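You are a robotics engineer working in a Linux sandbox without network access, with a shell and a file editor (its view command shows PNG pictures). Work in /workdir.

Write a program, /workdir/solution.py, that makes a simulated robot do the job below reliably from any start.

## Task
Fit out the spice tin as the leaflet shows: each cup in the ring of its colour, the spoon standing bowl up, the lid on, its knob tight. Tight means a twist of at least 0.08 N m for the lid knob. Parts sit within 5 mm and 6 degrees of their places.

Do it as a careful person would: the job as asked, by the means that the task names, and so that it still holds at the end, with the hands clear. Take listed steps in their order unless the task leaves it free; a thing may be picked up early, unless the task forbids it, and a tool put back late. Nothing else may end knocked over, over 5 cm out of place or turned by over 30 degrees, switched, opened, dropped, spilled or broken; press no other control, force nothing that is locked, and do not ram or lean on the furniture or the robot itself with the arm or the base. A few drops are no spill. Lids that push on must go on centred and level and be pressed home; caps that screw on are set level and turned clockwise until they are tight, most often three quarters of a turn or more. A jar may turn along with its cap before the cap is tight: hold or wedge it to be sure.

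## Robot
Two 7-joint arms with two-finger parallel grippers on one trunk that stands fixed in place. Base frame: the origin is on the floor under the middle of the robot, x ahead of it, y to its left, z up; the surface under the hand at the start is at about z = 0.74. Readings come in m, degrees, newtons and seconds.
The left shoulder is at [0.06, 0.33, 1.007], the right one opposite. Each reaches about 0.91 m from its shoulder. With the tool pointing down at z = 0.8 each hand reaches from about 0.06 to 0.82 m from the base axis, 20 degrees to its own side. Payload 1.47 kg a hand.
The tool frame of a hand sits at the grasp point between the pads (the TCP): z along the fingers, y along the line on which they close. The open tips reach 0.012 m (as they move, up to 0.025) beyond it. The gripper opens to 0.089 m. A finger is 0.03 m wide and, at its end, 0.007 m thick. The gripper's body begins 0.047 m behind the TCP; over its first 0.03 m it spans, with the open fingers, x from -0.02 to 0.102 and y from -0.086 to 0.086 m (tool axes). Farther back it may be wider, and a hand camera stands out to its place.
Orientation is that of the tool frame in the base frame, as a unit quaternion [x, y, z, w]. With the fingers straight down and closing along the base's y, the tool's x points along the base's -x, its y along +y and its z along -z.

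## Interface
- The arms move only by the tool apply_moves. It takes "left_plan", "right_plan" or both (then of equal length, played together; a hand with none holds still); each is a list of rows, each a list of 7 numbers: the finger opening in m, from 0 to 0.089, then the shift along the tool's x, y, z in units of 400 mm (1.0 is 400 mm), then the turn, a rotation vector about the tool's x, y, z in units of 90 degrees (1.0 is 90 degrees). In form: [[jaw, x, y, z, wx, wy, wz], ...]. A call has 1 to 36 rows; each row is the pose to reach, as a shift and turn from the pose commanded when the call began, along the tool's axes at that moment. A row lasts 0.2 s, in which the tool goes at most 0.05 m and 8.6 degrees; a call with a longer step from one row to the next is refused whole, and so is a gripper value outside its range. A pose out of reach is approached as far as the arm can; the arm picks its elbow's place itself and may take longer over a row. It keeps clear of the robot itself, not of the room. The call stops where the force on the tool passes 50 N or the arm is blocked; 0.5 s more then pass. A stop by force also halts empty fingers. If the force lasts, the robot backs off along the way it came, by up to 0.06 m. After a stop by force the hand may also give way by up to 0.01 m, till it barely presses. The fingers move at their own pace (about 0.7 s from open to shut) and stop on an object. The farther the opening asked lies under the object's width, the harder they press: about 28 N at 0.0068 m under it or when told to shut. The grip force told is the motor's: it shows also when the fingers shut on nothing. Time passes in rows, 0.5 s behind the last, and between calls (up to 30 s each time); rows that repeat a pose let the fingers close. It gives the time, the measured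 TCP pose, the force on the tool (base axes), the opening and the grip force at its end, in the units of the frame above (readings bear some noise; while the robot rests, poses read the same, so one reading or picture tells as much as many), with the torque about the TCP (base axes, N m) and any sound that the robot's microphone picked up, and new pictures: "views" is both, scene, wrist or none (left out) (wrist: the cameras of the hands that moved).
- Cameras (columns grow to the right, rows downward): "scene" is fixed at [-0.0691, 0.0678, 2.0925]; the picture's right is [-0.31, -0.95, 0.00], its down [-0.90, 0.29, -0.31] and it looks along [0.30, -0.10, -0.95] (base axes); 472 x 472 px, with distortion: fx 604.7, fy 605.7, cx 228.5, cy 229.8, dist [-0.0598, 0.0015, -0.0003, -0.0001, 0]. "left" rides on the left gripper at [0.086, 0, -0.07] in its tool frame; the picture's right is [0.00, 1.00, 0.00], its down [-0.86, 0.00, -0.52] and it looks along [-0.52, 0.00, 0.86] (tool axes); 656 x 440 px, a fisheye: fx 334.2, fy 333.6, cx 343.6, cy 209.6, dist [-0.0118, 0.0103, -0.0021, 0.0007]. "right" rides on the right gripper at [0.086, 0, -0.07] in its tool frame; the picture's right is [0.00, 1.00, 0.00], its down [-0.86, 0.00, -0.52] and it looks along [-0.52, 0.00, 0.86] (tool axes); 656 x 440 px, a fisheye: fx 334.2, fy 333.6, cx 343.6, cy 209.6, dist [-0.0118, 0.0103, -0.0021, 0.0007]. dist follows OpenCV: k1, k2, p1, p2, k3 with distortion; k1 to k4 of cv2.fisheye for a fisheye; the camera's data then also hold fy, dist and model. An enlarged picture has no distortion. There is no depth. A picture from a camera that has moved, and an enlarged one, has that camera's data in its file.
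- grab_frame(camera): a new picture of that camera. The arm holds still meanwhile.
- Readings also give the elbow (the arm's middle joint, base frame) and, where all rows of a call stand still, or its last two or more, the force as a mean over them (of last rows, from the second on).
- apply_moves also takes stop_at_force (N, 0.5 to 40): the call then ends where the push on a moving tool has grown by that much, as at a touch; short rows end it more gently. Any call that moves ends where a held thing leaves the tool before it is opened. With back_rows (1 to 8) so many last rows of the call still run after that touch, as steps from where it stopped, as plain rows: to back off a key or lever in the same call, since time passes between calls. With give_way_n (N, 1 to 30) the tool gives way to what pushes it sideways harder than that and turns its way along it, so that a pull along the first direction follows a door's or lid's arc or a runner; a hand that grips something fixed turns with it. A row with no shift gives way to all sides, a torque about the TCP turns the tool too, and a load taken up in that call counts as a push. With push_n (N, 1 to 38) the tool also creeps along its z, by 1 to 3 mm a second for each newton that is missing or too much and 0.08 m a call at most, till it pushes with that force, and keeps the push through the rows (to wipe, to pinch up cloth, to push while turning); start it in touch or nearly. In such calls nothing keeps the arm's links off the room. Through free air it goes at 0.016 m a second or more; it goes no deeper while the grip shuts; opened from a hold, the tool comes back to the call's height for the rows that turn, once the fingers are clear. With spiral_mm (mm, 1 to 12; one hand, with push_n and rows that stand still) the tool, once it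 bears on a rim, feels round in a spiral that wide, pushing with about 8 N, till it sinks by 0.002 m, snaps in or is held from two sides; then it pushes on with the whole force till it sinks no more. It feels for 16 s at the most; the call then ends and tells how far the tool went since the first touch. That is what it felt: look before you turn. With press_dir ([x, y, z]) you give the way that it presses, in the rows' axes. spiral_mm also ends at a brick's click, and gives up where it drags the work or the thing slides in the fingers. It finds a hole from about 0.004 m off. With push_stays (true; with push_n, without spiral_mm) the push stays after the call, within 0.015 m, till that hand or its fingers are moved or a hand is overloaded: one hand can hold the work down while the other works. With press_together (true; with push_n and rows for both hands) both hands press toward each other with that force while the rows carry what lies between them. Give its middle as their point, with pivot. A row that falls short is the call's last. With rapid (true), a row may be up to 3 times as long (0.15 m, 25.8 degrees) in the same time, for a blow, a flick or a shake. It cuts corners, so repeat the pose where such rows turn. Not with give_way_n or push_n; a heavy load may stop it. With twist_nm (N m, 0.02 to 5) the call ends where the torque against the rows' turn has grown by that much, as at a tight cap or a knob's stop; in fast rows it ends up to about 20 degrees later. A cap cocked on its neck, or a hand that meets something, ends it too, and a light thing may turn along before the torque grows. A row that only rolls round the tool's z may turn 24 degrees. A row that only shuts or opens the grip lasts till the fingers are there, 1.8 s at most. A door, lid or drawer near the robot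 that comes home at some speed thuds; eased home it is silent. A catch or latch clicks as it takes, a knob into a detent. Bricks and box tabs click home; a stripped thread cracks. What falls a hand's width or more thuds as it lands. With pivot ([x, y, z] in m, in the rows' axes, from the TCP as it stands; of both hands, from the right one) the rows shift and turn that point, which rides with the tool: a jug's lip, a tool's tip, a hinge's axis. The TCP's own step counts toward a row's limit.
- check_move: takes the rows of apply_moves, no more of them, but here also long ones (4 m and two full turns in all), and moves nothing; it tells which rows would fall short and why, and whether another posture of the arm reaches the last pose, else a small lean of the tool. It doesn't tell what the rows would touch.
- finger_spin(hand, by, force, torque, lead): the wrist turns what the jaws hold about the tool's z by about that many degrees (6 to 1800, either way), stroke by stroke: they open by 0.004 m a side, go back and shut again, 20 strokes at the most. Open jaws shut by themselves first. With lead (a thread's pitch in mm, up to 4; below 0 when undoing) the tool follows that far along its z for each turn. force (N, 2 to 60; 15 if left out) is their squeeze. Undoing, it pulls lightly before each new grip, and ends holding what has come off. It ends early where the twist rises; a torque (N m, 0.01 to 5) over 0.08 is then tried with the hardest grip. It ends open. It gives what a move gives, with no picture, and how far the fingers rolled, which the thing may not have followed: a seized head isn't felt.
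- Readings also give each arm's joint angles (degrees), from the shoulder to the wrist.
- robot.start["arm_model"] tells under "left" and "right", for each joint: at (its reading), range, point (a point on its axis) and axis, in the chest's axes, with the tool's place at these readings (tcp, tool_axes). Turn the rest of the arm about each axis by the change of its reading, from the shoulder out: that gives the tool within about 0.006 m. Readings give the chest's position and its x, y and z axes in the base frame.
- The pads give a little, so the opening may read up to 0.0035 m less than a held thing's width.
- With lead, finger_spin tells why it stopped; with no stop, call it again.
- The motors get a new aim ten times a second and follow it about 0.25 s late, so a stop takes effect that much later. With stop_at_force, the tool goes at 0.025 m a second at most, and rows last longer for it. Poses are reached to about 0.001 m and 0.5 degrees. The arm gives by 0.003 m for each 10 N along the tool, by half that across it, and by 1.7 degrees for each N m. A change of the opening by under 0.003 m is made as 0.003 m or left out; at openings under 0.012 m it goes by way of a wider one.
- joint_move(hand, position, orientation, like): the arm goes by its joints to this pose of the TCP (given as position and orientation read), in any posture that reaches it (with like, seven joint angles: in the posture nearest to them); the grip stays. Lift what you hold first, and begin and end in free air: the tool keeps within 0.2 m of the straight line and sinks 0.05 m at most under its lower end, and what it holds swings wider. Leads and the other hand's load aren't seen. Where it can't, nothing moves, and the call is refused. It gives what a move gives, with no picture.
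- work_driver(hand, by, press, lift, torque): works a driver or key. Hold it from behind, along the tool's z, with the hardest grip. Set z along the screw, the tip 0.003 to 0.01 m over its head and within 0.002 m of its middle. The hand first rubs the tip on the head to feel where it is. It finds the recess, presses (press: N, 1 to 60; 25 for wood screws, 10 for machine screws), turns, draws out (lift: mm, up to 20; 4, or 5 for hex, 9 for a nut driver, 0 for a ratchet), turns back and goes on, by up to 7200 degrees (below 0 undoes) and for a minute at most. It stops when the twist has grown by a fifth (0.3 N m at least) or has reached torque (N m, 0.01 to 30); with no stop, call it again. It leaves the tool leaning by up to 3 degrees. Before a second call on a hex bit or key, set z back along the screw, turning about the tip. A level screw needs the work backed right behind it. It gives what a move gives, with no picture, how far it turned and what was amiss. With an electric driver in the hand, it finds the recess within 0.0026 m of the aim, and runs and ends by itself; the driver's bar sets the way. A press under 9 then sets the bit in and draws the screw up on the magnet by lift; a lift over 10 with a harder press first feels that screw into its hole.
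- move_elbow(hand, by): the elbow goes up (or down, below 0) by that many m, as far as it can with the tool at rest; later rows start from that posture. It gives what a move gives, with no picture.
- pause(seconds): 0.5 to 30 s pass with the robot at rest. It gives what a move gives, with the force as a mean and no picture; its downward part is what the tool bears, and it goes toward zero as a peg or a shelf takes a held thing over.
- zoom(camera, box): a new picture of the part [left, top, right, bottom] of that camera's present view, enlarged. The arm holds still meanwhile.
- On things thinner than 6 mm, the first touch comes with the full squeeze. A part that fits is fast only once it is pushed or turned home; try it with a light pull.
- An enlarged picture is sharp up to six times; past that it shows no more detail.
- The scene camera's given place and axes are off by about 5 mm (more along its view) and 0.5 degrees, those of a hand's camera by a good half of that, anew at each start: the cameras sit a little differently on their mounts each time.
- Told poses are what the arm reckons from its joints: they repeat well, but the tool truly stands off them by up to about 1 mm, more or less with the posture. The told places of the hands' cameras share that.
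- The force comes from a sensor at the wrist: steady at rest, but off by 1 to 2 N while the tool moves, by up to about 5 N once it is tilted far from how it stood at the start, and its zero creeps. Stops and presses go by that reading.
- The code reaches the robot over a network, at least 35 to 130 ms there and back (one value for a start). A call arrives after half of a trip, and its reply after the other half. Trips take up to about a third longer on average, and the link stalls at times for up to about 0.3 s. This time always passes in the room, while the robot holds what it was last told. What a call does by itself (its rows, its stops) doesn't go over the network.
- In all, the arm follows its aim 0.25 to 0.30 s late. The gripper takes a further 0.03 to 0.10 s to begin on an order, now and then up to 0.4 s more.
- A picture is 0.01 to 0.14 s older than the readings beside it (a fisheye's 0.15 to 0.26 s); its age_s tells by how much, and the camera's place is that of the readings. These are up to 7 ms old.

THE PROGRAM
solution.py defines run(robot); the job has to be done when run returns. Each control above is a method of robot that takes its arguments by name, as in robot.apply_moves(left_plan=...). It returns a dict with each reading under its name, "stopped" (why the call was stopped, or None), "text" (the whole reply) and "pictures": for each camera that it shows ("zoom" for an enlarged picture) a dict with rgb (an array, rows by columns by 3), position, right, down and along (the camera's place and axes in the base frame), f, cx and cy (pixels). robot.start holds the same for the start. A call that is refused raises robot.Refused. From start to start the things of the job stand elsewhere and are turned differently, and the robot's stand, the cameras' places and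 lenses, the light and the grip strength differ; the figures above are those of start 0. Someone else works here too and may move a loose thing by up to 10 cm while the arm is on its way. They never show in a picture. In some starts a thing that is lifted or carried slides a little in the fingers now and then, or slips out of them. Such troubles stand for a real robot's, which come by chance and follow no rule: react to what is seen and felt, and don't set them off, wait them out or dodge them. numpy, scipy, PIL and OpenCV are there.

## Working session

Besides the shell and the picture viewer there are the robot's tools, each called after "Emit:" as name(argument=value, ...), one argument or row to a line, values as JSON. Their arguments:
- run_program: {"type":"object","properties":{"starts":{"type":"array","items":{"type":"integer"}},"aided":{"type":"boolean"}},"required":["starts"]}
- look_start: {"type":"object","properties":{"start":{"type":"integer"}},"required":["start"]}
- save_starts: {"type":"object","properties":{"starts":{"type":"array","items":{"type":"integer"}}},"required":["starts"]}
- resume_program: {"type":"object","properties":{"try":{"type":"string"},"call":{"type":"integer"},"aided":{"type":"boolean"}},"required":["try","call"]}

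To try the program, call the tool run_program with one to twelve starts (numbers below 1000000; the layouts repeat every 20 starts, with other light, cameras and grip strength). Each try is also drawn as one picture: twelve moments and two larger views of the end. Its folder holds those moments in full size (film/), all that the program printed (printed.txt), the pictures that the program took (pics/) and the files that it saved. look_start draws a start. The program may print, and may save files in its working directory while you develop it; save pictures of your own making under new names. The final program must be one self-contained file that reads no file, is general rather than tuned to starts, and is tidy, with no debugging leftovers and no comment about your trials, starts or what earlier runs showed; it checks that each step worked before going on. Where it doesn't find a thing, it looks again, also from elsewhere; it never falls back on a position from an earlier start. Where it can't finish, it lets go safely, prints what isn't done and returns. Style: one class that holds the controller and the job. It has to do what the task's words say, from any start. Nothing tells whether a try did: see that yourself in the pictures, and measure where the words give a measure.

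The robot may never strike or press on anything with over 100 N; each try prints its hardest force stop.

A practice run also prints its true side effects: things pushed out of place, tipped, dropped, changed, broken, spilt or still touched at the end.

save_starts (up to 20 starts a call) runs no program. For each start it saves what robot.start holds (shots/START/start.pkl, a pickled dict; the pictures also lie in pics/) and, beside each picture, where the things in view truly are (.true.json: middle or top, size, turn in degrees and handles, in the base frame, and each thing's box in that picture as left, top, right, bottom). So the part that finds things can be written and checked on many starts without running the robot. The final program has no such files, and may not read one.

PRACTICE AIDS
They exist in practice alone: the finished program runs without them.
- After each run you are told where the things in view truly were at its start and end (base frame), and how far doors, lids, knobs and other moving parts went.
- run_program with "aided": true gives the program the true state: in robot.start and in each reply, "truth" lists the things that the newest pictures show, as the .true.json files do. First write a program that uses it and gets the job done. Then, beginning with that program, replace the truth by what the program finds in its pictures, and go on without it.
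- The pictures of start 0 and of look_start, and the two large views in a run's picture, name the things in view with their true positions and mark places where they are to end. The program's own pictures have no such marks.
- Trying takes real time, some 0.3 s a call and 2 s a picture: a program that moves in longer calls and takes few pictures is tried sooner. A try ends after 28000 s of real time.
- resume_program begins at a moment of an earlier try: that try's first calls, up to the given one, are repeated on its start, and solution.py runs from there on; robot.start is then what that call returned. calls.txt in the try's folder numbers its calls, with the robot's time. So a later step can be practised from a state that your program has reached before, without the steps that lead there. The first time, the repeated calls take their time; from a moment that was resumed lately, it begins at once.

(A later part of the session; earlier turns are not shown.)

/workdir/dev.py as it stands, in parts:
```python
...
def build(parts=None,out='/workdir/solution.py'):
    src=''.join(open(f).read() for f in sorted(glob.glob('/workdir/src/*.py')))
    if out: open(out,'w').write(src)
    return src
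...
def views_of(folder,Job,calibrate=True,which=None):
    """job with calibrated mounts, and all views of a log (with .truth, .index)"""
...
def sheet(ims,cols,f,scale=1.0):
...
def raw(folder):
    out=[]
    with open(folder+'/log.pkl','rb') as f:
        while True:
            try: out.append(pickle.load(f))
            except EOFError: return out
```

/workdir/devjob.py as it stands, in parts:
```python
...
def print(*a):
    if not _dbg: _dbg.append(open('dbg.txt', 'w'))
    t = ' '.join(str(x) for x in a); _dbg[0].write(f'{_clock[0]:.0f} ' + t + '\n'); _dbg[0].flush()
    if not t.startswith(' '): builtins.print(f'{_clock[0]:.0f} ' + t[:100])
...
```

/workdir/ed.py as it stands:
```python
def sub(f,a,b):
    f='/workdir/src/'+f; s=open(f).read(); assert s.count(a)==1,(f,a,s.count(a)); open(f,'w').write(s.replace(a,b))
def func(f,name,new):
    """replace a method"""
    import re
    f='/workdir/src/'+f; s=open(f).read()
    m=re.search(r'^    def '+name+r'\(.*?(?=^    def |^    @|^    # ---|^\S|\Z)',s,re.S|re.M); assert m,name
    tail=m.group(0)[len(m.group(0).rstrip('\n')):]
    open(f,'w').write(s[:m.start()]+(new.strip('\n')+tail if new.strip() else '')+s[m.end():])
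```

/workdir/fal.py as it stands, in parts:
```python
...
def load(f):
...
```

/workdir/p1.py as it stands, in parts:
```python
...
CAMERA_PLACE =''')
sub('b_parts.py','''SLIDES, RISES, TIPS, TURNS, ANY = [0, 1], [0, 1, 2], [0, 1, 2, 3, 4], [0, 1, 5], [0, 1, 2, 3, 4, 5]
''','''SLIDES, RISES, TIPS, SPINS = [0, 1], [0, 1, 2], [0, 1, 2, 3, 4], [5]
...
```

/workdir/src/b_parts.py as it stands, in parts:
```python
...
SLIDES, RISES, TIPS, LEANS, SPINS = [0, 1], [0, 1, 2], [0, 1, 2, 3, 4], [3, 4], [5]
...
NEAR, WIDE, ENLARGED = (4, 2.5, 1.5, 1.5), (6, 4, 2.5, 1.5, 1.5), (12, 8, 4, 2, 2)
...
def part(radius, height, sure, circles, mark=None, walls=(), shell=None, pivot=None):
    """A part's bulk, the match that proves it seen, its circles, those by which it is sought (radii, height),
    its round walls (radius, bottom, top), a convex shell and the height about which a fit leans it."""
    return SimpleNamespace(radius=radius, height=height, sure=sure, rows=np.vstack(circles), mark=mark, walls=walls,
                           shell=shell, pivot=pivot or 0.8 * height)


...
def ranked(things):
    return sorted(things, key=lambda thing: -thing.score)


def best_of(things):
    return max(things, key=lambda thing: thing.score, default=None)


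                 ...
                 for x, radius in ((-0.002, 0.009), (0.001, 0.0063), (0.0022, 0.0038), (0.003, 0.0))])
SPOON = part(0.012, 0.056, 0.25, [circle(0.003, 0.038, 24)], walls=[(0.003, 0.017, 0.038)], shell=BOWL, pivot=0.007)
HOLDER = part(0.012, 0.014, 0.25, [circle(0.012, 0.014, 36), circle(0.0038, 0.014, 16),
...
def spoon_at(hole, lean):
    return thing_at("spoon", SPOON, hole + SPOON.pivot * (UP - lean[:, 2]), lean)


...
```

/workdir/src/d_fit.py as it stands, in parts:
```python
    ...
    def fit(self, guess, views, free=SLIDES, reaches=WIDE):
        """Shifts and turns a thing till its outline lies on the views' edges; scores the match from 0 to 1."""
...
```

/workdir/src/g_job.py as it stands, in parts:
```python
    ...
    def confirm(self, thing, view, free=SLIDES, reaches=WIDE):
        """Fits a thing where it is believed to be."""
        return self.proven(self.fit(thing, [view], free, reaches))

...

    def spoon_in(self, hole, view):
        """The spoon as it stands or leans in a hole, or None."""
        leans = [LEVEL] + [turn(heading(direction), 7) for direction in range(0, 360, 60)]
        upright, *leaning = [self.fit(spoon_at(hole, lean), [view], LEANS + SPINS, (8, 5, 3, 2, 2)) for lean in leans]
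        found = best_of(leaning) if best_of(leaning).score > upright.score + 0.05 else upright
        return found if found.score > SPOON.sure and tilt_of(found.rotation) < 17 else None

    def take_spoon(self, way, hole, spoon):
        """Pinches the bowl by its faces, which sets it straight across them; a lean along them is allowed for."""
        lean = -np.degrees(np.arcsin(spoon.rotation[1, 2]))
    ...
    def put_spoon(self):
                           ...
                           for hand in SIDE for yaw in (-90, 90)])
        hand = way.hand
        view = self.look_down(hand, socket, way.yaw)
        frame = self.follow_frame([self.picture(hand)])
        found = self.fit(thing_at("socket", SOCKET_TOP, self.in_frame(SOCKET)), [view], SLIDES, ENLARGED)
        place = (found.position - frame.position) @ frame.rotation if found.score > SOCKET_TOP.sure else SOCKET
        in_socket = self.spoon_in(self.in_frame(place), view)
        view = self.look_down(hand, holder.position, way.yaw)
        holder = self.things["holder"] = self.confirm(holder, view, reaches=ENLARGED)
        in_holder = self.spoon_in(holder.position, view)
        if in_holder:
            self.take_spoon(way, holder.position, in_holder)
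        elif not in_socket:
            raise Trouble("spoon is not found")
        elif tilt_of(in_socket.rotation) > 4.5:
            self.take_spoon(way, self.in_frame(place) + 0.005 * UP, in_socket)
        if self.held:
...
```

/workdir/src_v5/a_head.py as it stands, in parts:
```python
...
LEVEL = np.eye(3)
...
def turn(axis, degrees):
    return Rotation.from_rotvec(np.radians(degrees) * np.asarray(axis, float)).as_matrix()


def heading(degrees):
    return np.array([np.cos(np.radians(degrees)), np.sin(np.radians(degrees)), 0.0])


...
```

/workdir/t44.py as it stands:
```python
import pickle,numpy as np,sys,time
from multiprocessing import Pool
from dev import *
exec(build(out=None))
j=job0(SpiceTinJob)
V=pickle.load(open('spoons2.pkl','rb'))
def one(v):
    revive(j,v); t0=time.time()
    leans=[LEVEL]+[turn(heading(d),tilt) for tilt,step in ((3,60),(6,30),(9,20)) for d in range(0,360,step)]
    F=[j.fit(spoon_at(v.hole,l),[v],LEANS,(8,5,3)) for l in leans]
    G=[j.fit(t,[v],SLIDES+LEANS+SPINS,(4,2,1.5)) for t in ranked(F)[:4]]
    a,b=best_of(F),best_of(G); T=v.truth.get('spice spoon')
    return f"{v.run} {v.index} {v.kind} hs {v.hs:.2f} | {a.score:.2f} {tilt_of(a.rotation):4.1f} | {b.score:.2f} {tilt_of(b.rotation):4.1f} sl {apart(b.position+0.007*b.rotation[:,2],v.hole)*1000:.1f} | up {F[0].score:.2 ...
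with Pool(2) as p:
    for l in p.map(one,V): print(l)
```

```bash
cd /workdir && python3 - <<'E'
from ed import *
sub('b_parts.py','SPOON = part(0.012, 0.056, 0.25,','SPOON = part(0.012, 0.056, 0.42,')
func('g_job.py','spoon_in','''
    def spoon_in(self, hole, view):
        """The spoon as it stands or leans in a hole, or None."""
        leans = [LEVEL] + [turn(heading(direction), tilt) for tilt in (3, 6, 9)
                           for direction in range(0, 360, 180 // tilt)]
        rough = ranked(self.fit(spoon_at(hole, lean), [view], LEANS, (8, 5, 3)) for lean in leans)
        found = best_of(self.fit(spoon, [view], SLIDES + LEANS + SPINS, (4, 2, 1.5)) for spoon in rough[:4])
        return found if found.score > SPOON.sure else None
''')
sub('g_job.py','''self.confirm(holder, view, reaches=ENLARGED)''','''self.fit(holder, [view], SLIDES, ENLARGED)''')
E
grep -n "self.confirm(" src/*.py | grep -c reaches
for s in 401 402 407 411 404; do echo == $s; cat runs/047_start$s/printed.txt | cut -c1-80; done; cat slips.txt | head -60; cat t13.py
```

```text
0
== 401
Step 'white': the right arm was stopped: stopped in row 2 (right hand): the held
Step 'spoon': it doesn't stand upright in its socket.
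Step 'spoon': it doesn't stand upright in its socket.
Step 'lid': the right arm was stopped: stopped in row 2 (right hand): the held t
The spice tin is fitted out.
== 402
Step 'spoon': the right arm was stopped: stopped in row 2 (right hand): the held
Step 'lid': the right arm was stopped: stopped in row 2 (right hand): the held t
The spice tin is fitted out.
== 407
Step 'orange': the right arm was stopped: stopped in row 1 (right hand): the hel
The spice tin is fitted out.
== 411
Step 'spoon': it doesn't stand upright in its socket.
Step 'lid': lid is not where it should be.
The spice tin is fitted out.
== 404
Step 'frame': frame is not where it should be.
The spice tin is fitted out.
200 cup/l 76.3 28N; turmeric/r 49.9 26N; masala/r 49.5 24N; salt/l 49.5 26N; chilli/r 49.9 26N; clove/r 48.4 28N; peppercorn/r 48.4 23N; cardamom/r 49.5 25N; spoon/r 4.0 26N; lid/r 5.5 27N; knob/r 30.8 27N
201 cup/r 76.5 28N; turmeric/r 49.3 24N; masala/r 48.3 28N; salt/l 49.9 25N; chilli/r 49.3 24N; clove/r 48.3 28N; peppercorn/r 49.9 26N; cardamom/r 49.6 25N; spoon/r 4.0 26N
202 cup/r 76.5 22N; turmeric/r 49.6 20N; masala/r 50.0 21N; salt/r 48.8 17N; chilli/r 48.4 22N; clove/r 48.4 18N; peppercorn/r 49.6 20N; cardamom/r 48.4 21N; spoon/r 4.0 20N; lid/r 5.2 20N; knob/r 32.0 22N
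203 cup/l 76.4 28N; turmeric/r 50.0 25N; masala/r 48.8 22N LOST
204 cup/l 76.4 27N; turmeric/l 50.1 26N; masala/l 48.8 22N; salt/l 49.7 26N; salt/l 49.7 25N; chilli/r 50.1 25N; clove/r 48.4 27N; peppercorn/r 50.1 26N; cardamom/r 50.1 25N
205 cup/r 76.3 22N; turmeric/r 50.0 21N; masala/r 48.8 18N; salt/r 50.0 20N; chilli/r 49.1 18N; clove/r 50.0 21N; peppercorn/r 50.0 20N; cardamom/r 48.4 22N; spoon/r 4.0 20N; lid/r 5.2 21N; knob/r 32.0 22N
206 cup/l 76.4 27N; turmeric/r 50.2 25N; masala/r 48.3 28N; salt/l 48.6 23N; chilli/r 50.2 26N; clove/r 48.3 28N; peppercorn/r 48.6 23N; cardamom/r 50.2 26N; spoon/l 4.2 26N; lid/r 5.7 27N; knob/l 31.9 28N
207 cup/l 76.4 27N; turmeric/r 50.0 25N; masala/r 49.1 23N; salt/l 49.1 24N; chilli/r 48.3 28N; clove/r 50.0 26N; peppercorn/r 48.7 27N; cardamom/r 48.3 28N; spoon/r 4.0 26N; lid/r 5.3 27N; knob/r 31.9 28N SLID[-2. -1.  0.] t0 @231; knob/r 30.9 28N SLID[-2.  0. -1.] t1 @311
208 cup/l 76.5 28N; turmeric/r 50.0 26N; masala/r 50.0 25N; salt/l 49.6 26N; chilli/r 48.4 27N LOST; chilli/r 48.4 27N LOST; chilli/r 48.4 22N LOST
209 cup/l 76.3 23N; turmeric/r 50.0 21N; masala/l 50.0 21N SLID[-0.  1. -1.] t19 @75; salt/l 48.2 19N; chilli/r 49.0 20N; clove/r 48.2 23N; peppercorn/r 48.2 19N; cardamom/r 50.0 22N; spoon/r 4.0 21N; lid/r 5.8 22N; knob/l 31.0 23N SLID[-0.  2. -1.] t0 @264
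210 cup/l 76.3 25N; turmeric/r 49.9 23N; masala/r 48.4 25N; salt/r 49.9 23N; chilli/r 49.9 22N; clove/r 48.4 25N; peppercorn/r 49.9 23N; cardamom/r 49.9 22N; spoon/r 4.1 23N; lid/r 5.2 24N; knob/r 31.9 25N
211 cup/l 76.3 28N; turmeric/r 50.0 25N; masala/r 49.7 25N; salt/l 48.2 22N; chilli/r 48.2 28N; clove/r 48.2 23N; peppercorn/r 50.0 25N; cardamom/r 49.7 25N; spoon/r 4.0 26N; lid/r 5.0 27N; knob/r 32.0 28N
212 cup/l 76.4 28N; turmeric/r 49.8 25N; masala/l 50.2 26N; salt/l 48.6 23N; chilli/r 49.8 25N; clove/r 48.3 23N; peppercorn/l 50.2 25N; cardamom/r 49.0 25N; spoon/r 4.2 26N; lid/r 5.3 27N; knob/l 30.8 28N
213 cup/l 76.4 28N; turmeric/l 50.0 26N; masala/l 49.6 25N; salt/l 48.9 23N; chilli/r 50.0 25N; clove/r 48.4 28N; peppercorn/l 50.0 26N; cardamom/l 50.0 25N; spoon/r 4.1 26N; lid/r 5.6 27N; knob/l 30.8 27N
214 cup/l 76.5 28N; turmeric/r 48.8 23N; masala/r 49.3 24N; salt/l 49.9 26N; chilli/r 49.6 25N; clove/r 49.9 26N; peppercorn/r 49.9 26N; cardamom/r 49.9 25N; spoon/r 4.0 25N; lid/r 5.1 26N SLID[-0. -0.  6.] t2 @252; knob/r 32.0 28N
215 cup/l 76.3 28N; turmeric/r 50.0 26N SLID[-1. -1.  2.] t2 @53
216 cup/l 76.6 27N SLID[-2. -2. -0.] t0 @34; turmeric/r 49.5 25N; masala/r 50.2 25N; salt/l 49.5 26N; salt/l 49.5 25N; chilli/r 50.2 26N; clove/r 50.2 25N; peppercorn/r 50.2 25N; cardamom/l 50.2 26N; spoon/l 4.0 25N; lid/r 5.6 27N; knob/l 31.4 28N
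217 cup/l 76.6 26N; turmeric/r 50.2 24N; masala/r 48.5 20N; salt/l 49.5 23N; chilli/r 50.2 24N; clove/r 50.2 23N; peppercorn/r 50.2 23N; cardamom/r 49.5 23N; spoon/r 4.0 25N; lid/r 5.3 25N; knob/r 32.0 26N
218 cup/l 76.4 28N; turmeric/r 49.6 25N; masala/r 48.4 27N; salt/l 49.1 24N; chilli/r 50.0 26N; clove/r 48.9 22N; peppercorn/r 50.0 25N; cardamom/r 48.4 27N; spoon/r 4.1 26N; lid/r 5.2 27N; knob/r 32.1 28N
219 cup/r 76.4 27N; turmeric/r 49.1 24N; masala/r 48.8 28N; salt/r 48.4 27N; chilli/r 50.1 26N; clove/r 50.1 25N; peppercorn/r 49.7 24N; cardamom/r 50.1 26N; spoon/r 4.0 26N; lid/r 5.6 27N SLID[-1. -0.  3.] t1 @217; knob/r 30.8 28N
220 cup/l 76.3 28N; turmeric/r 50.0 26N; masala/r 49.7 24N; salt/l 49.7 25N; chilli/r 50.0 26N; clove/r 48.4 27N; peppercorn/r 48.8 23N; cardamom/r 49.7 25N; spoon/r 4.0 26N; lid/r 5.6 27N; knob/r 30.8 28N
221 cup/r 76.3 27N; turmeric/r 49.3 25N; masala/r 48.3 27N; salt/l 50.0 26N; chilli/r 49.3 24N; clove/r 48.3 28N SLID[ 0. -0.  7.] t1 @141; clove/r 50.0 26N; peppercorn/r 50.0 25N; cardamom/r 49.7 24N; spoon/r 3.8 26N; lid/r 5.3 27N; knob/r 31.8 28N
222 cup/r 76.4 27N SLID[-1. -0.  5.] t2 @32 LOST
223 cup/l 76.4 22N; turmeric/r 50.1 20N; masala/r 48.8 18N; salt/r 50.1 20N; chilli/r 49.1 18N; clove/r 48.4 18N; peppercorn/r 50.1 20N; cardamom/r 50.1 19N; spoon/r 4.0 20N; lid/r 5.2 21N; knob/r 32.0 22N
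224 cup/l 76.3 28N; turmeric/l 49.7 26N; masala/l 48.8 22N; salt/l 49.7 26N; salt/l 49.7 25N; chilli/r 50.0 26N; clove/r 48.4 28N; peppercorn/r 50.0 27N; cardamom/r 50.0 25N
225 cup/r 76.5 28N; turmeric/r 49.9 26N; masala/r 48.6 23N; salt/r 49.9 24N; chilli/r 49.3 23N; clove/r 49.9 26N; peppercorn/r 49.9 25N; cardamom/r 48.6 27N; spoon/r 3.8 26N; lid/r 5.1 27N; knob/r 31.7 28N
226 cup/l 76.5 28N; turmeric/r 50.1 25N; masala/r 48.3 28N; salt/l 48.3 23N; chilli/r 50.1 26N; clove/r 48.3 27N; peppercorn/r 48.9 25N; cardamom/r 50.1 25N; spoon/l 3.9 26N; lid/r 5.7 27N; knob/l 31.5 28N
227 cup/l 76.3 28N; turmeric/r 49.9 26N; masala/r 49.3 23N; salt/l 49.3 24N; chilli/r 49.5 24N; clove/r 49.9 26N; peppercorn/r 48.8 28N; cardamom/r 48.4 28N; spoon/r 4.0 26N; lid/r 5.3 27N; knob/r 31.7 28N
228 cup/l 76.4 26N SLID[-1. -1.  4.] t0 @33; turmeric/r 50.2 24N; masala/r 50.2 25N; salt/l 49.8 24N; chilli/r 50.2 24N LOST; chilli/r 50.2 24N; clove/r 49.8 23N; peppercorn/r 50.2 24N LOST; peppercorn/r 50.2 24N LOST; peppercorn/l 48.6 22N; cardamom/r 50.2 24N; spoon/r 4.2 24N; lid/r 5.7 25N; lid/r 5.7 25N SLID[ 1. -1. 80.] t0 @345; lid/r 5.7 26N; knob/l 30.8 26N
229 cup/l 76.4 27N; turmeric/r 50.1 26N; masala/l 49.6 25N; salt/l 48.4 23N; chilli/r 48.7 23N; clove/r 48.4 27N; peppercorn/r 48.7 23N; cardamom/r 49.6 25N LOST; cardamom/r 49.6 24N LOST; cardamom/r 48.7 24N; spoon/r 3.9 26N; lid/r 5.6 27N; knob/l 30.8 27N
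230 cup/l 76.4 28N SLID[-0.  2.  3.] t1 @33; cup/l 76.4 28N; turmeric/r 50.0 25N; masala/r 48.4 28N; salt/r 50.0 26N; chilli/r 50.0 25N LOST; chilli/r 50.0 26N; clove/r 48.4 28N; peppercorn/r 50.0 27N; cardamom/r 50.0 26N; spoon/r 4.0 25N; lid/r 5.2 27N; knob/r 31.6 28N
231 cup/l 76.3 28N; turmeric/r 49.9 25N; masala/r 49.7 25N; salt/l 48.5 22N; chilli/r 48.5 28N; clove/r 48.5 22N; peppercorn/r 49.9 26N; cardamom/r 49.7 25N; spoon/r 4.1 26N; lid/r 5.3 27N; knob/r 31.9 28N
232 cup/l 76.2 28N; turmeric/r 49.6 24N; masala/l 50.0 26N; salt/l 48.8 22N; chilli/r 49.6 25N; clove/r 48.5 28N; peppercorn/l 50.0 25N; cardamom/r 49.6 25N; spoon/r 4.1 26N; lid/r 5.2 27N; knob/l 30.7 26N
233 cup/l 76.5 28N; turmeric/l 49.9 26N; masala/l 49.6 24N; salt/l 48.8 23N; chilli/r 49.9 26N; clove/r 48.3 22N; peppercorn/l 49.9 26N; cardamom/l 49.9 25N; spoon/r 4.0 26N; lid/r 5.6 27N; knob/l 30.7 26N
234 cup/l 76.5 21N; turmeric/r 48.8 17N; masala/r 49.3 18N LOST; masala/r 48.8 18N; salt/l 50.0 19N; chilli/r 49.5 19N; clove/r 50.0 20N LOST; clove/r 49.5 19N; peppercorn/r 50.0 19N; cardamom/r 50.0 19N; spoon/r 4.0 19N; lid/r 5.3 20N; knob/r 32.0 21N
235 cup/l 76.5 28N; turmeric/r 50.1 25N; masala/r 48.9 22N; salt/r 49.2 24N; chilli/r 49.5 26N; clove/r 48.9 24N; peppercorn/r 50.1 24N; cardamom/r 49.2 24N; cardamom/r 49.5 26N; spoon/r 3.9 26N; lid/r 5.1 27N; knob/r 31.5 27N
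224 cup/l 76.3 27N; turmeric/l 48.8 24N; masala/l 48.8 28N; salt/l 49.7 25N; salt/l 49.7 24N; chilli/r 50.0 26N; clove/r 48.4 27N; peppercorn/r 50.0 26N; cardamom/r 50.0 25N; spoon/l 4.0 26N; lid/r 5.6 27N; knob/r 30.8 28N
236 cup/l 76.3 28N; turmeric/r 49.6 25N; masala/r 49.9 25N; salt/r 49.6 25N; chilli/r 49.9 26N; clove/r 49.9 25N; peppercorn/r 49.9 26N; cardamom/r 49.9 25N; spoon/l 4.0 26N; lid/r 5.6 27N SLID[-0.  1.  5.] t0 @241; knob/l 31.6 28N
237 cup/l 76.4 25N; turmeric/r 49.9 23N; masala/r 48.3 20N; salt/l 49.7 23N; chilli/r 49.9 24N; clove/r 49.9 22N; peppercorn/r 49.9 22N; cardamom/r 49.7 21N; spoon/r 3.9 22N; lid/r 5.3 24N; knob/r 31.5 25N
238 cup/l 76.3 25N; turmeric/r 49.5 23N; masala/r 48.4 20N; salt/l 49.3 22N; chilli/r 48.4 20N; clove/r 48.8 20N; peppercorn/r 49.9 23N; cardamom/r 48.4 20N; spoon/r 4.0 23N; lid/r 5.3 24N; knob/r 30.8 24N
239 cup/r 76.4 28N; turmeric/r 49.1 24N; masala/r 48.9 28N; salt/r 48.4 28N; chilli/r 49.7 26N; clove/r 49.9 26N; peppercorn/r 49.7 25N; cardamom/r 49.9 25N; spoon/r 3.9 26N; lid/r 5.2 27N; knob/r 30.7 28N
240 cup/l 76.5 25N SLID[ 0. -0.  8.] t0 @32; turmeric/r 50.0 23N; masala/r 49.6 22N; salt/l 49.6 24N; chilli/r 50.0 23N; clove/r 48.4 24N; peppercorn/r 48.4 20N LOST; chilli/l 89.2 22N
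241 cup/r 76.4 28N; turmeric/r 49.1 24N; masala/r 48.3 22N; salt/r 50.0 26N; chilli/r 49.1 22N; clove/r 48.3 22N; peppercorn/r 50.0 26N; cardamom/r 49.7 24N; spoon/r 4.1 26N; lid/r 5.7 27N; knob/r 32.1 28N
242 cup/r 76.4 27N; turmeric/r 49.6 26N; masala/r 49.9 26N; salt/r 48.8 27N; chilli/r 48.4 27N; clove/r 48.4 22N; peppercorn/r 49.6 25N; cardamom/r 48.4 23N; spoon/r 4.0 26N; lid/r 5.3 28N; knob/r 31.6 28N SLID[-1.  2.  0.] t0 @225
243 cup/l 76.3 27N; turmeric/r 49.9 25N; masala/r 48.7 22N; salt/r 49.9 24N; chilli/r 49.3 24N; clove/r 48.4 23N; peppercorn/r 49.9 26N; cardamom/r 49.9 25N; spoon/r 4.0 26N; lid/r 5.3 27N; knob/r 31.6 28N
244 cup/l 76.4 28N; turmeric/l 50.2 26N; masala/l 48.6 24N; salt/l 49.8 25N; salt/l 49.0 24N; chilli/r 48.3 22N SLID[-1. -0.  5.] t1 @216; clove/r 48.3 22N; peppercorn/r 50.2 26N; cardamom/r 50.2 25N; spoon/l 4.2 26N; lid/r 5.7 27N; knob/r 30.8 27N SLID[-0. -0.  2.] t0 @333
245 cup/r 76.5 27N SLID[-0.  0.  3.] t1 @31; turmeric/r 50.0 26N; masala/r 49.0 24N; salt/r 50.0 26N; chilli/r 49.3 24N; clove/r 50.0 27N; peppercorn/r 50.0 25N; cardamom/r 48.3 28N; spoon/r 4.1 26N; lid/r 5.1 27N; knob/r 32.0 27N
246 cup/l 76.5 28N; turmeric/r 50.0 25N LOST; turmeric/r 50.0 27N; masala/r 48.5 27N; salt/l 48.8 23N; chilli/r 50.0 26N; clove/r 48.5 27N; peppercorn/r 48.8 24N; cardamom/r 50.0 25N; spoon/l 4.0 26N; lid/r 5.5 27N SLID[0. 0. 6.] t0 @243; knob/l 31.5 28N
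247 cup/l 76.4 21N; turmeric/r 50.0 19N; masala/r 49.2 17N; salt/l 49.2 19N; chilli/r 50.0 19N; clove/r 50.0 19N; peppercorn/r 48.8 21N; cardamom/r 48.4 20N; spoon/r 4.0 19N; lid/r 5.2 20N; knob/r 31.6 21N
248 cup/l 76.5 27N; turmeric/r 50.0 25N; masala/r 50.0 26N; salt/l 49.5 26N; chilli/r 50.0 25N; clove/r 49.5 25N; peppercorn/r 50.0 26N; cardamom/r 50.0 25N; spoon/r 4.0 26N; lid/r 5.5 27N; knob/l 30.7 27N
249 cup/l 76.4 27N; turmeric/r 49.9 26N; masala/l 49.9 26N; salt/l 48.4 28N; chilli/r 48.8 24N; clove/r 48.4 27N; peppercorn/r 48.8 24N; cardamom/r 49.9 25N; spoon/r 4.0 26N; lid/r 5.6 27N; knob/l 30.7 27N
250 cup/l 76.5 27N SLID[-3. -0. -0.] t0 @33; turmeric/r 50.0 25N; masala/r 48.3 28N; salt/r 50.0 26N; chilli/r 50.0 25N; clove/r 48.3 27N; peppercorn/r 50.0 26N; cardamom/r 50.0 25N; spoon/r 4.1 26N; lid/r 5.1 28N; knob/r 32.0 28N
251 cup/l 76.4 27N; turmeric/r 50.0 25N; masala/r 49.6 23N LOST; masala/r 49.6 23N LOST; masala/r 48.4 21N SLID[ 0. -1.  2.] t1 @164; salt/l 48.4 22N; chilli/r 48.9 21N; clove/r 48.4 22N; peppercorn/r 50.0 25N; cardamom/r 49.6 23N; spoon/r 4.1 25N; lid/r 5.2 26N; knob/r 31.6 27N
252 cup/l 76.3 24N; turmeric/r 49.7 20N SLID[ 0. -1. -2.] t18 @53; masala/l 50.0 22N; salt/l 48.6 19N; chilli/r 49.7 21N; clove/r 48.3 24N; peppercorn/r 50.0 22N; cardamom/r 49.3 20N; spoon/r 3.8 22N; lid/r 5.3 24N; knob/l 30.8 23N
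253 cup/l 76.5 28N; turmeric/l 49.9 26N; masala/l 49.6 24N; salt/l 48.6 23N; chilli/r 49.9 26N; clove/r 48.3 27N; peppercorn/l 49.9 26N; cardamom/l 49.9 25N LOST; cardamom/l 49.6 24N; spoon/r 3.8 26N; lid/r 5.8 27N; knob/l 30.7 28N SLID[ 2.  0. -0.] t1 @270
254 cup/l 76.4 28N; turmeric/r 48.3 28N; masala/r 49.0 24N; salt/l 50.2 26N; chilli/r 49.8 25N; clove/r 50.2 26N LOST; clove/r 48.6 24N; peppercorn/r 50.2 24N; cardamom/r 50.2 25N LOST; cardamom/r 50.2 26N; spoon/r 4.2 26N SLID[ 1.  0. 12.] t1 @254; lid/r 5.3 28N; knob/r 31.9 28N LOST
255 cup/l 76.4 28N; turmeric/r 49.2 24N; masala/r 48.8 24N; salt/r 49.2 24N; chilli/r 49.7 26N; clove/r 48.8 24N; peppercorn/r 49.9 25N; cardamom/r 49.7 24N SLID[ 2. -1. -1.] t18 @197; cardamom/r 49.2 24N; spoon/r 3.9 26N; lid/r 5.3 27N; knob/r 31.5 28N
256 cup/l 76.4 27N; turmeric/r 50.0 26N; masala/r 48.4 28N; salt/r 49.2 25N; chilli/r 50.0 27N; clove/r 50.0 25N; peppercorn/r 50.0 25N; cardamom/l 50.0 26N LOST; cardamom/r 48.4 28N; spoon/l 4.0 25N; lid/r 5.6 27N; knob/l 31.2 28N
257 cup/l 76.3 22N; turmeric/r 50.0 20N; masala/r 48.5 21N; salt/l 49.6 20N; chilli/r 50.0 21N; clove/r 50.0 20N; peppercorn/r 50.0 20N; cardamom/r 49.6 19N; spoon/r 4.1 20N; lid/r 5.3 21N; knob/r 31.6 22N
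258 cup/l 76.3 28N; turmeric/r 49.5 25N; masala/r 48.4 25N; salt/l 49.3 24N; chilli/r 49.9 26N; clove/r 48.8 22N; peppercorn/r 49.9 26N; cardamom/r 48.4 25N; spoon/r 4.0 26N; lid/r 5.3 27N; knob/r 31.7 28N
from dev import *
from scipy.spatial.transform import Rotation
import pickle
def raw(folder):
    out=[]
    with open(folder+'/log.pkl','rb') as f:
        while True:
            try: out.append(pickle.load(f))
            except EOFError: return out
for run in sys.argv[1:]:
    log=raw(run); T={}; held=None; out=[]
    for i,(n,k,o) in enumerate(log):
        if not isinstance(o,dict): continue
        fresh={t['name']:t for t in o.get('truth',[]) if 'centre' in t}; T.update(fresh)
        if n!='apply_moves': continue
        h='left' if 'left_plan' in k else 'right'
        p=np.array(o[h+'_position']); R=Rotation.from_quat(o[h+'_orientation']).as_matrix(); g=o[h+'_gripper_force']
        if g>8 and not held:
            name=min((x for x in T if x not in('spice tin','spice board')),key=lambda x:np.linalg.norm(np.array(T[x]['centre'])[:2]-p[:2])+(.05 if x=='cup frame' and o[h+'_finger_gap']<.06 else 0)+(.01 if 'cup' in x and x!='cup frame' and o[h+'_finger_gap']<.04 else 0)+(.01 if 'tin lid' in x and o[h+'_finger_gap']>.02 else 0))
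            held=dict(name=name,off=(np.array(T[name]['centre'])-p)@R,gap=o[h+'_finger_gap'],g=g,mx=np.zeros(3),i=i,h=h,tilt=0,t0=T[name]['tilt'])
        elif held and g>8 and held['name'] in fresh and not k.get('push_n') and not k.get('stop_at_force'):
            d=(np.array(fresh[held['name']]['centre'])-p)@R-held['off']
            if np.linalg.norm(d)>np.linalg.norm(held['mx']): held['mx']=d
            held['tilt']=max(held['tilt'],abs(fresh[held['name']]['tilt']-held['t0']))
        elif held and g<=8:
            lost='left the tool' in (o['stopped'] or '')
            if 'knob' in held['name'] and out and 'knob' in out[-1] and not lost and np.linalg.norm(held['mx'])<.002: pass
            else: out.append(f"{held['name'].split()[0] if 'cup' in held['name'] else held['name'].split()[-1]}/{held['h'][0]} {held['gap']*1000:.1f} {held['g']:.0f}N"+(f" SLID{(held['mx']*1000).round()} t{held['tilt']} @{held['i']}" if np.linalg.norm(held['mx'])>.002 else '')+(' LOST' if lost else ''))
            held=None
    print(run[-3:],'; '.join(out))
```

View /workdir/runs/047_start407/film.png

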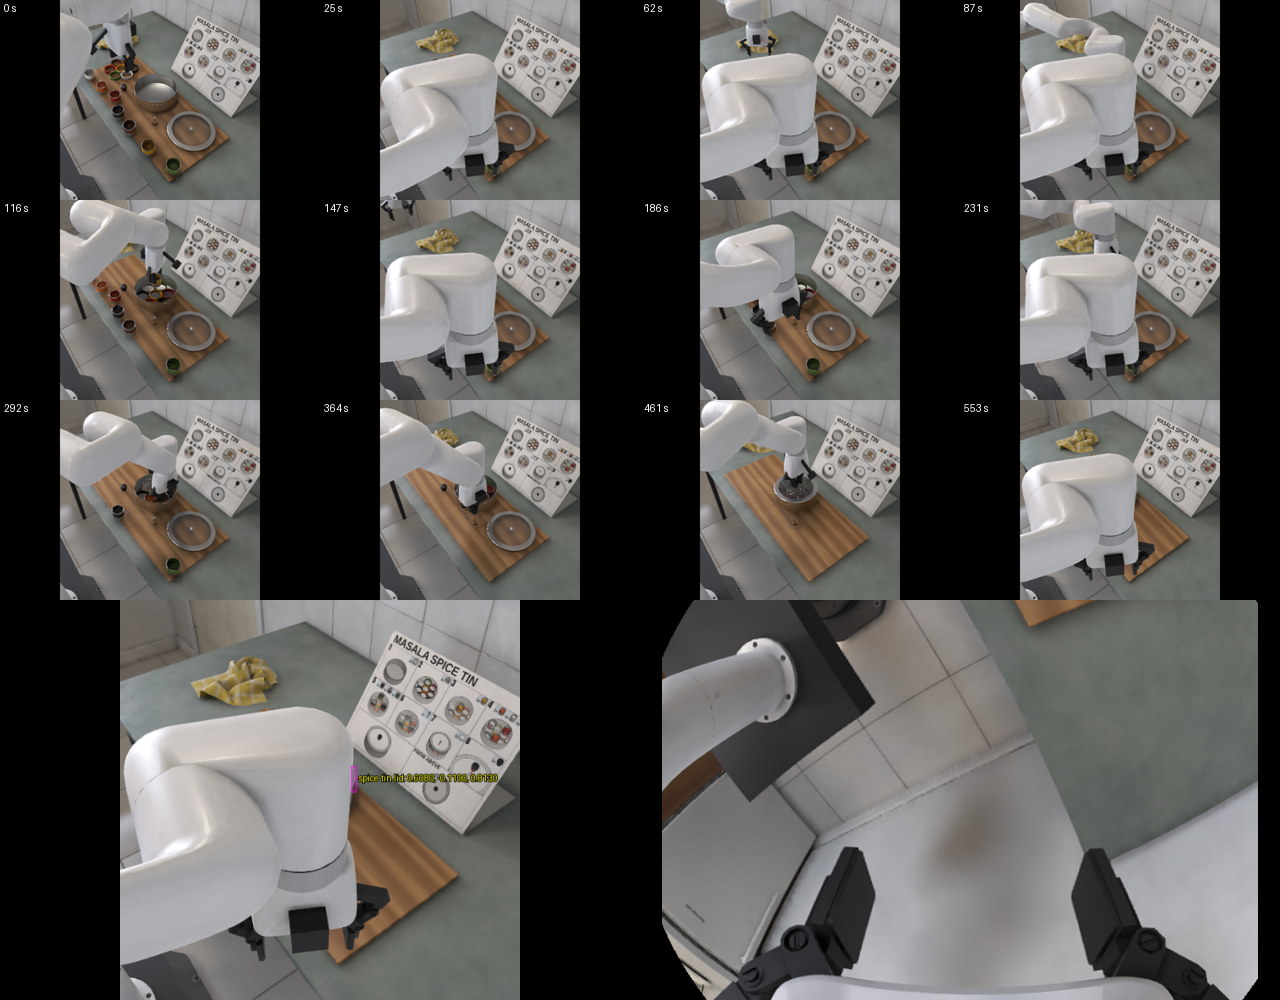

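```bash
cd /workdir && python3 - <<'E'
import glob,cv2,numpy as np,pickle
from dev import *
f=sorted(glob.glob('runs/047_start407/pics/*t.png')); print([x.split('/')[-1] for x in f[-14:]])
k=next(i for i,x in enumerate(f) if int(x.split('/')[-1][:3])>263)
sheet([cv2.imread(x)[:,:,::-1] for x in (f[k],f[-1])],2,'v.png')
# when do slips-out happen: time since the fingers shut, height over the grip, distance
for run in sorted(glob.glob('runs/0[12][0-9]_start2*')+glob.glob('runs/044_*')):
    if run[5:8] not in ('017','019','020','024','044'): continue
    t0=None;out=[]
    for n,k,o in raw(run):
        if n!='apply_moves' or not isinstance(o,dict): continue
        h='left' if 'left_plan' in k else 'right'; g=o[h+'_gripper_force']; p=np.array(o[h+'_position'])
        if 'left the tool' in (o['stopped'] or '') and t0:
            out.append(f"gap{gap*1000:.0f} dt{o['clock']-t0:.1f} dz{(p-p0)[2]*1000:.0f} d{np.hypot(*(p-p0)[:2])*1000:.0f}"); t0=None
        elif g>8 and not t0: t0=o['clock'];p0=p;gap=o[h+'_finger_gap']
        elif g<=8: t0=None
    if out: print(run[-3:],'; '.join(out))
E
```

```text
['241_right.png', '245_right.png', '256_right.png', '269_right.png', '271_right.png', '273_right.png', '275_right.png', '280_right.png', '288_right.png', '291_right.png', '293_right.png', '295_right.png', '302_right.png', '358_right.png']
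203 gap49 dt2.5 dz81 d1
208 gap48 dt1.4 dz25 d1; gap48 dt2.5 dz75 d1; gap48 dt2.8 dz75 d1
222 gap76 dt10.7 dz41 d71
228 gap50 dt2.7 dz80 d1; gap50 dt1.6 dz25 d0; gap50 dt4.2 dz80 d89; gap6 dt2.6 dz80 d0
229 gap50 dt1.3 dz25 d0; gap50 dt2.6 dz80 d1
230 gap50 dt1.4 dz25 d1
234 gap49 dt1.2 dz25 d1; gap50 dt4.0 dz80 d129
240 gap48 dt4.3 dz79 d128
246 gap50 dt1.7 dz25 d1
251 gap50 dt1.3 dz25 d1; gap50 dt2.6 dz81 d0
253 gap50 dt2.7 dz80 d1
254 gap50 dt2.6 dz81 d1; gap50 dt4.0 dz79 d109; gap32 dt2.8 dz83 d1
256 gap50 dt2.5 dz80 d0
```

View /workdir/v.png

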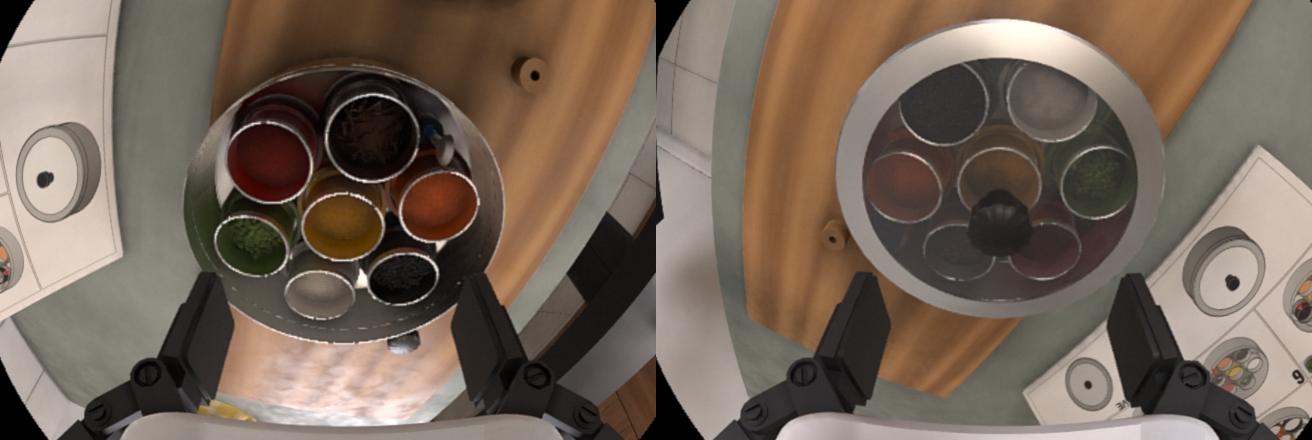

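```bash
cd /workdir; cat t37.py t38.py; for r in runs/045_* runs/046_*; do echo $r $(grep DROP $r/printed.txt | tr '\n' ' '); done
```

```text
"""dataset fal2/: surveys with look_round views from resume runs"""
from fal import *
import os; os.makedirs('fal2',exist_ok=True)
for run,name,ks in(('032_start301','red',range(4)),('031_start240','black',[0]),('028_start300','yellow',[0,1]),('027_start240','black',[0])):
    log=raw('runs/'+run)
    idx=[i for i,(n,kw,o) in enumerate(log) if n=='grab_frame' and isinstance(o,dict)][2:]
    for k in ks:
        g=idx[13*k:13*k+13]
        j,vs=views_of('runs/'+run,SpiceTinJob,which=lambda i:i in idx[:10] or i in g); vs=[v for v in vs if v.index in g]
        T={}
        for v in vs: T.update(v.truth)
        for v in vs: v.rgb=v.rgb.astype('u1'); del v.image,v.edges
        pickle.dump((name,j.mount,vs,T,0),open(f'fallen/{run[:3]}_{run[-3:]}_{k}.pkl','wb'))
from fal import *
from multiprocessing import Pool
def one(f):
    cv2.setNumThreads(1)
    j,vs,name,t=load(f); j.find_tin(vs[:10]); j.find_loose_parts(vs[:10]); c=np.array(t['centre']); pre=j.things.get(name)
    t0=time.time(); j.find_fallen(name,CUP,vs); x=j.things.get(name)
    return f"{f} {name} {c.tolist()} {t['tilt']} {time.time()-t0:.0f}s pre {pre and round(pre.score,2)} -> "+(f"{show(x)} err {np.linalg.norm(middle_of(x)-c)*1000:.0f}" if x else 'None')
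print('\n'.join(Pool(4).map(one,sys.argv[1:] or FILES,1)))
runs/045_start310 79 DROP frame 15 20 ([0.526, 0.012, 0.802], 32, 0.125)
runs/045_start311 76 DROP frame 6 10 ([0.556, 0.024, 0.819], 0, 0.085)
runs/045_start312 79 DROP frame 7 10 ([0.607, 0.027, 0.81], 35, 0.037)
runs/045_start313 84 DROP frame 7 10 ([0.555, 0.089, 0.813], 37, 0.049)
runs/045_start314 82 DROP frame 2 10 ([0.557, 0.152, 0.757], 0, 0.212) 190 DROP lid 7 10 ([0.557, -0.114, 0.819], 9, 0.054)
runs/045_start315 79 DROP frame 4 10 ([0.506, 0.037, 0.794], 25, 0.148)
runs/046_start316 118 DROP lid 6 10 ([0.461, -0.137, 0.799], 23, 0.127)
runs/046_start317 115 DROP lid 5 11 ([0.559, -0.201, 0.801], 23, 0.141)
runs/046_start318 114 DROP lid 4 10 ([0.505, -0.271, 0.796], 20, 0.161)
runs/046_start319 111 DROP lid 3 11 ([0.557, -0.361, 0.763], 0, 0.202) 208 DROP knob 14 20 ([0.506, -0.059, 0.763], 0, 0.112)
runs/046_start320 114 DROP lid 5 11 ([0.453, -0.207, 0.797], 21, 0.147)
```

```bash
cd /workdir && cat fal.py && cat > t45.py <<'E'
"""dataset per/: surveys after frame/lid drops"""
from dev import *
import os
exec(build(out=None)); os.makedirs('per',exist_ok=True)
for run,name in [(f'045_start{s}','frame') for s in (310,311,312,313,315)]+[('045_start314','lid')]+[(f'046_start{s}','lid') for s in (316,317,318,320)]:
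    log=raw('runs/'+run)
    scenes=[i for i,(n,kw,o) in enumerate(log) if n=='grab_frame' and kw['camera']=='scene']
    idx=[i for i,(n,kw,o) in enumerate(log) if n=='grab_frame' and kw['camera']!='scene']
    after=[i for i in idx if i>scenes[-1]]
    for k in range(2):
        g=after[10*k:10*k+10]
        if len(g)<10: continue
        j,vs=views_of('runs/'+run,SpiceTinJob,which=lambda i:i in idx[:10] or i in g); vs=[v for v in vs if v.index in g]
        T={t['name']:t for t in log[0][2].get('truth',[])}
        for v in vs: T.update(v.truth)
        for v in vs: v.rgb=v.rgb.astype('u1'); del v.image,v.edges
        pickle.dump((name,j.mount,vs,T),open(f'per/{run[-3:]}_{k}.pkl','wb'))
E
python3 t45.py; ls per; python3 - <<'E'
import pickle,glob,numpy as np
from dev import *
ims=[]
for f in sorted(glob.glob('/workdir/per/*_0.pkl')):
    name,m,vs,T=pickle.load(open(f,'rb')); t=T['cup frame' if name=='frame' else 'spice tin lid']; c=np.array(t['centre'])
    v=min(vs,key=lambda v:-((c-v.position)/np.linalg.norm(c-v.position))@(v.axes[:,2]-0.25*v.axes[:,1])); ims.append(v.rgb)
sheet(ims,4,'/workdir/v.png',0.62)
E
```

```text
from dev import *
exec(build(out=None))
import builtins
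KEY=dict(yellow='turmeric', orange='masala', white='salt', red='chilli', brown='clove', black='pepper', green='cardamom',knob='knob',spoon='spoon')
ST=start(0)
def load(f):
    name,mount,vs,T,_=pickle.load(open('fallen/'+f+'.pkl','rb'))
    j=SpiceTinJob(Fake(ST)); j.mount=mount; vs=[revive(j,v) for v in vs]
    tt=lambda k: next((t for n,t in T.items() if k in n),None)
    order=['frame',*RINGS,'spoon','lid','knob']; j.placed=order[:order.index(name)]
    tin=np.array(T['spice tin']['centre']); j.things['tin']=thing_at('tin',TIN,[*tin[:2],BOARD])
    j.things['frame']=thing_at('frame',FRAME,[*tin[:2],BOARD+IN_TIN])
    for c in j.placed:
        if c in RINGS: j.things[c]=thing_at(c,CUP,j.in_frame(RINGS[c]))
    if 'spoon' in j.placed: j.things['spoon']=thing_at('spoon',SPOON,j.in_frame(SOCKET))
    if 'lid' in j.placed: j.things['lid']=thing_at('lid',LID,[*tin[:2],BOARD+LID_SEAT])
    return j,vs,name,tt(KEY[name])
FILES=sorted(f.split('/')[-1][:-4] for f in glob.glob('fallen/*.pkl'))
def show(t):
    a=t.rotation[:,2]; return f"{(t.position+a*t.part.height/2).round(3).tolist()} tilt {np.degrees(np.arccos(np.clip(a[2],-1,1))):.0f} dir {bearing(a):.0f} s {t.score:.2f}/{t.seen:.1f}"
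310_0.pkl
310_1.pkl
311_0.pkl
311_1.pkl
312_0.pkl
312_1.pkl
313_0.pkl
313_1.pkl
314_0.pkl
314_1.pkl
315_0.pkl
315_1.pkl
316_0.pkl
316_1.pkl
317_0.pkl
317_1.pkl
318_0.pkl
318_1.pkl
320_0.pkl
320_1.pkl
```

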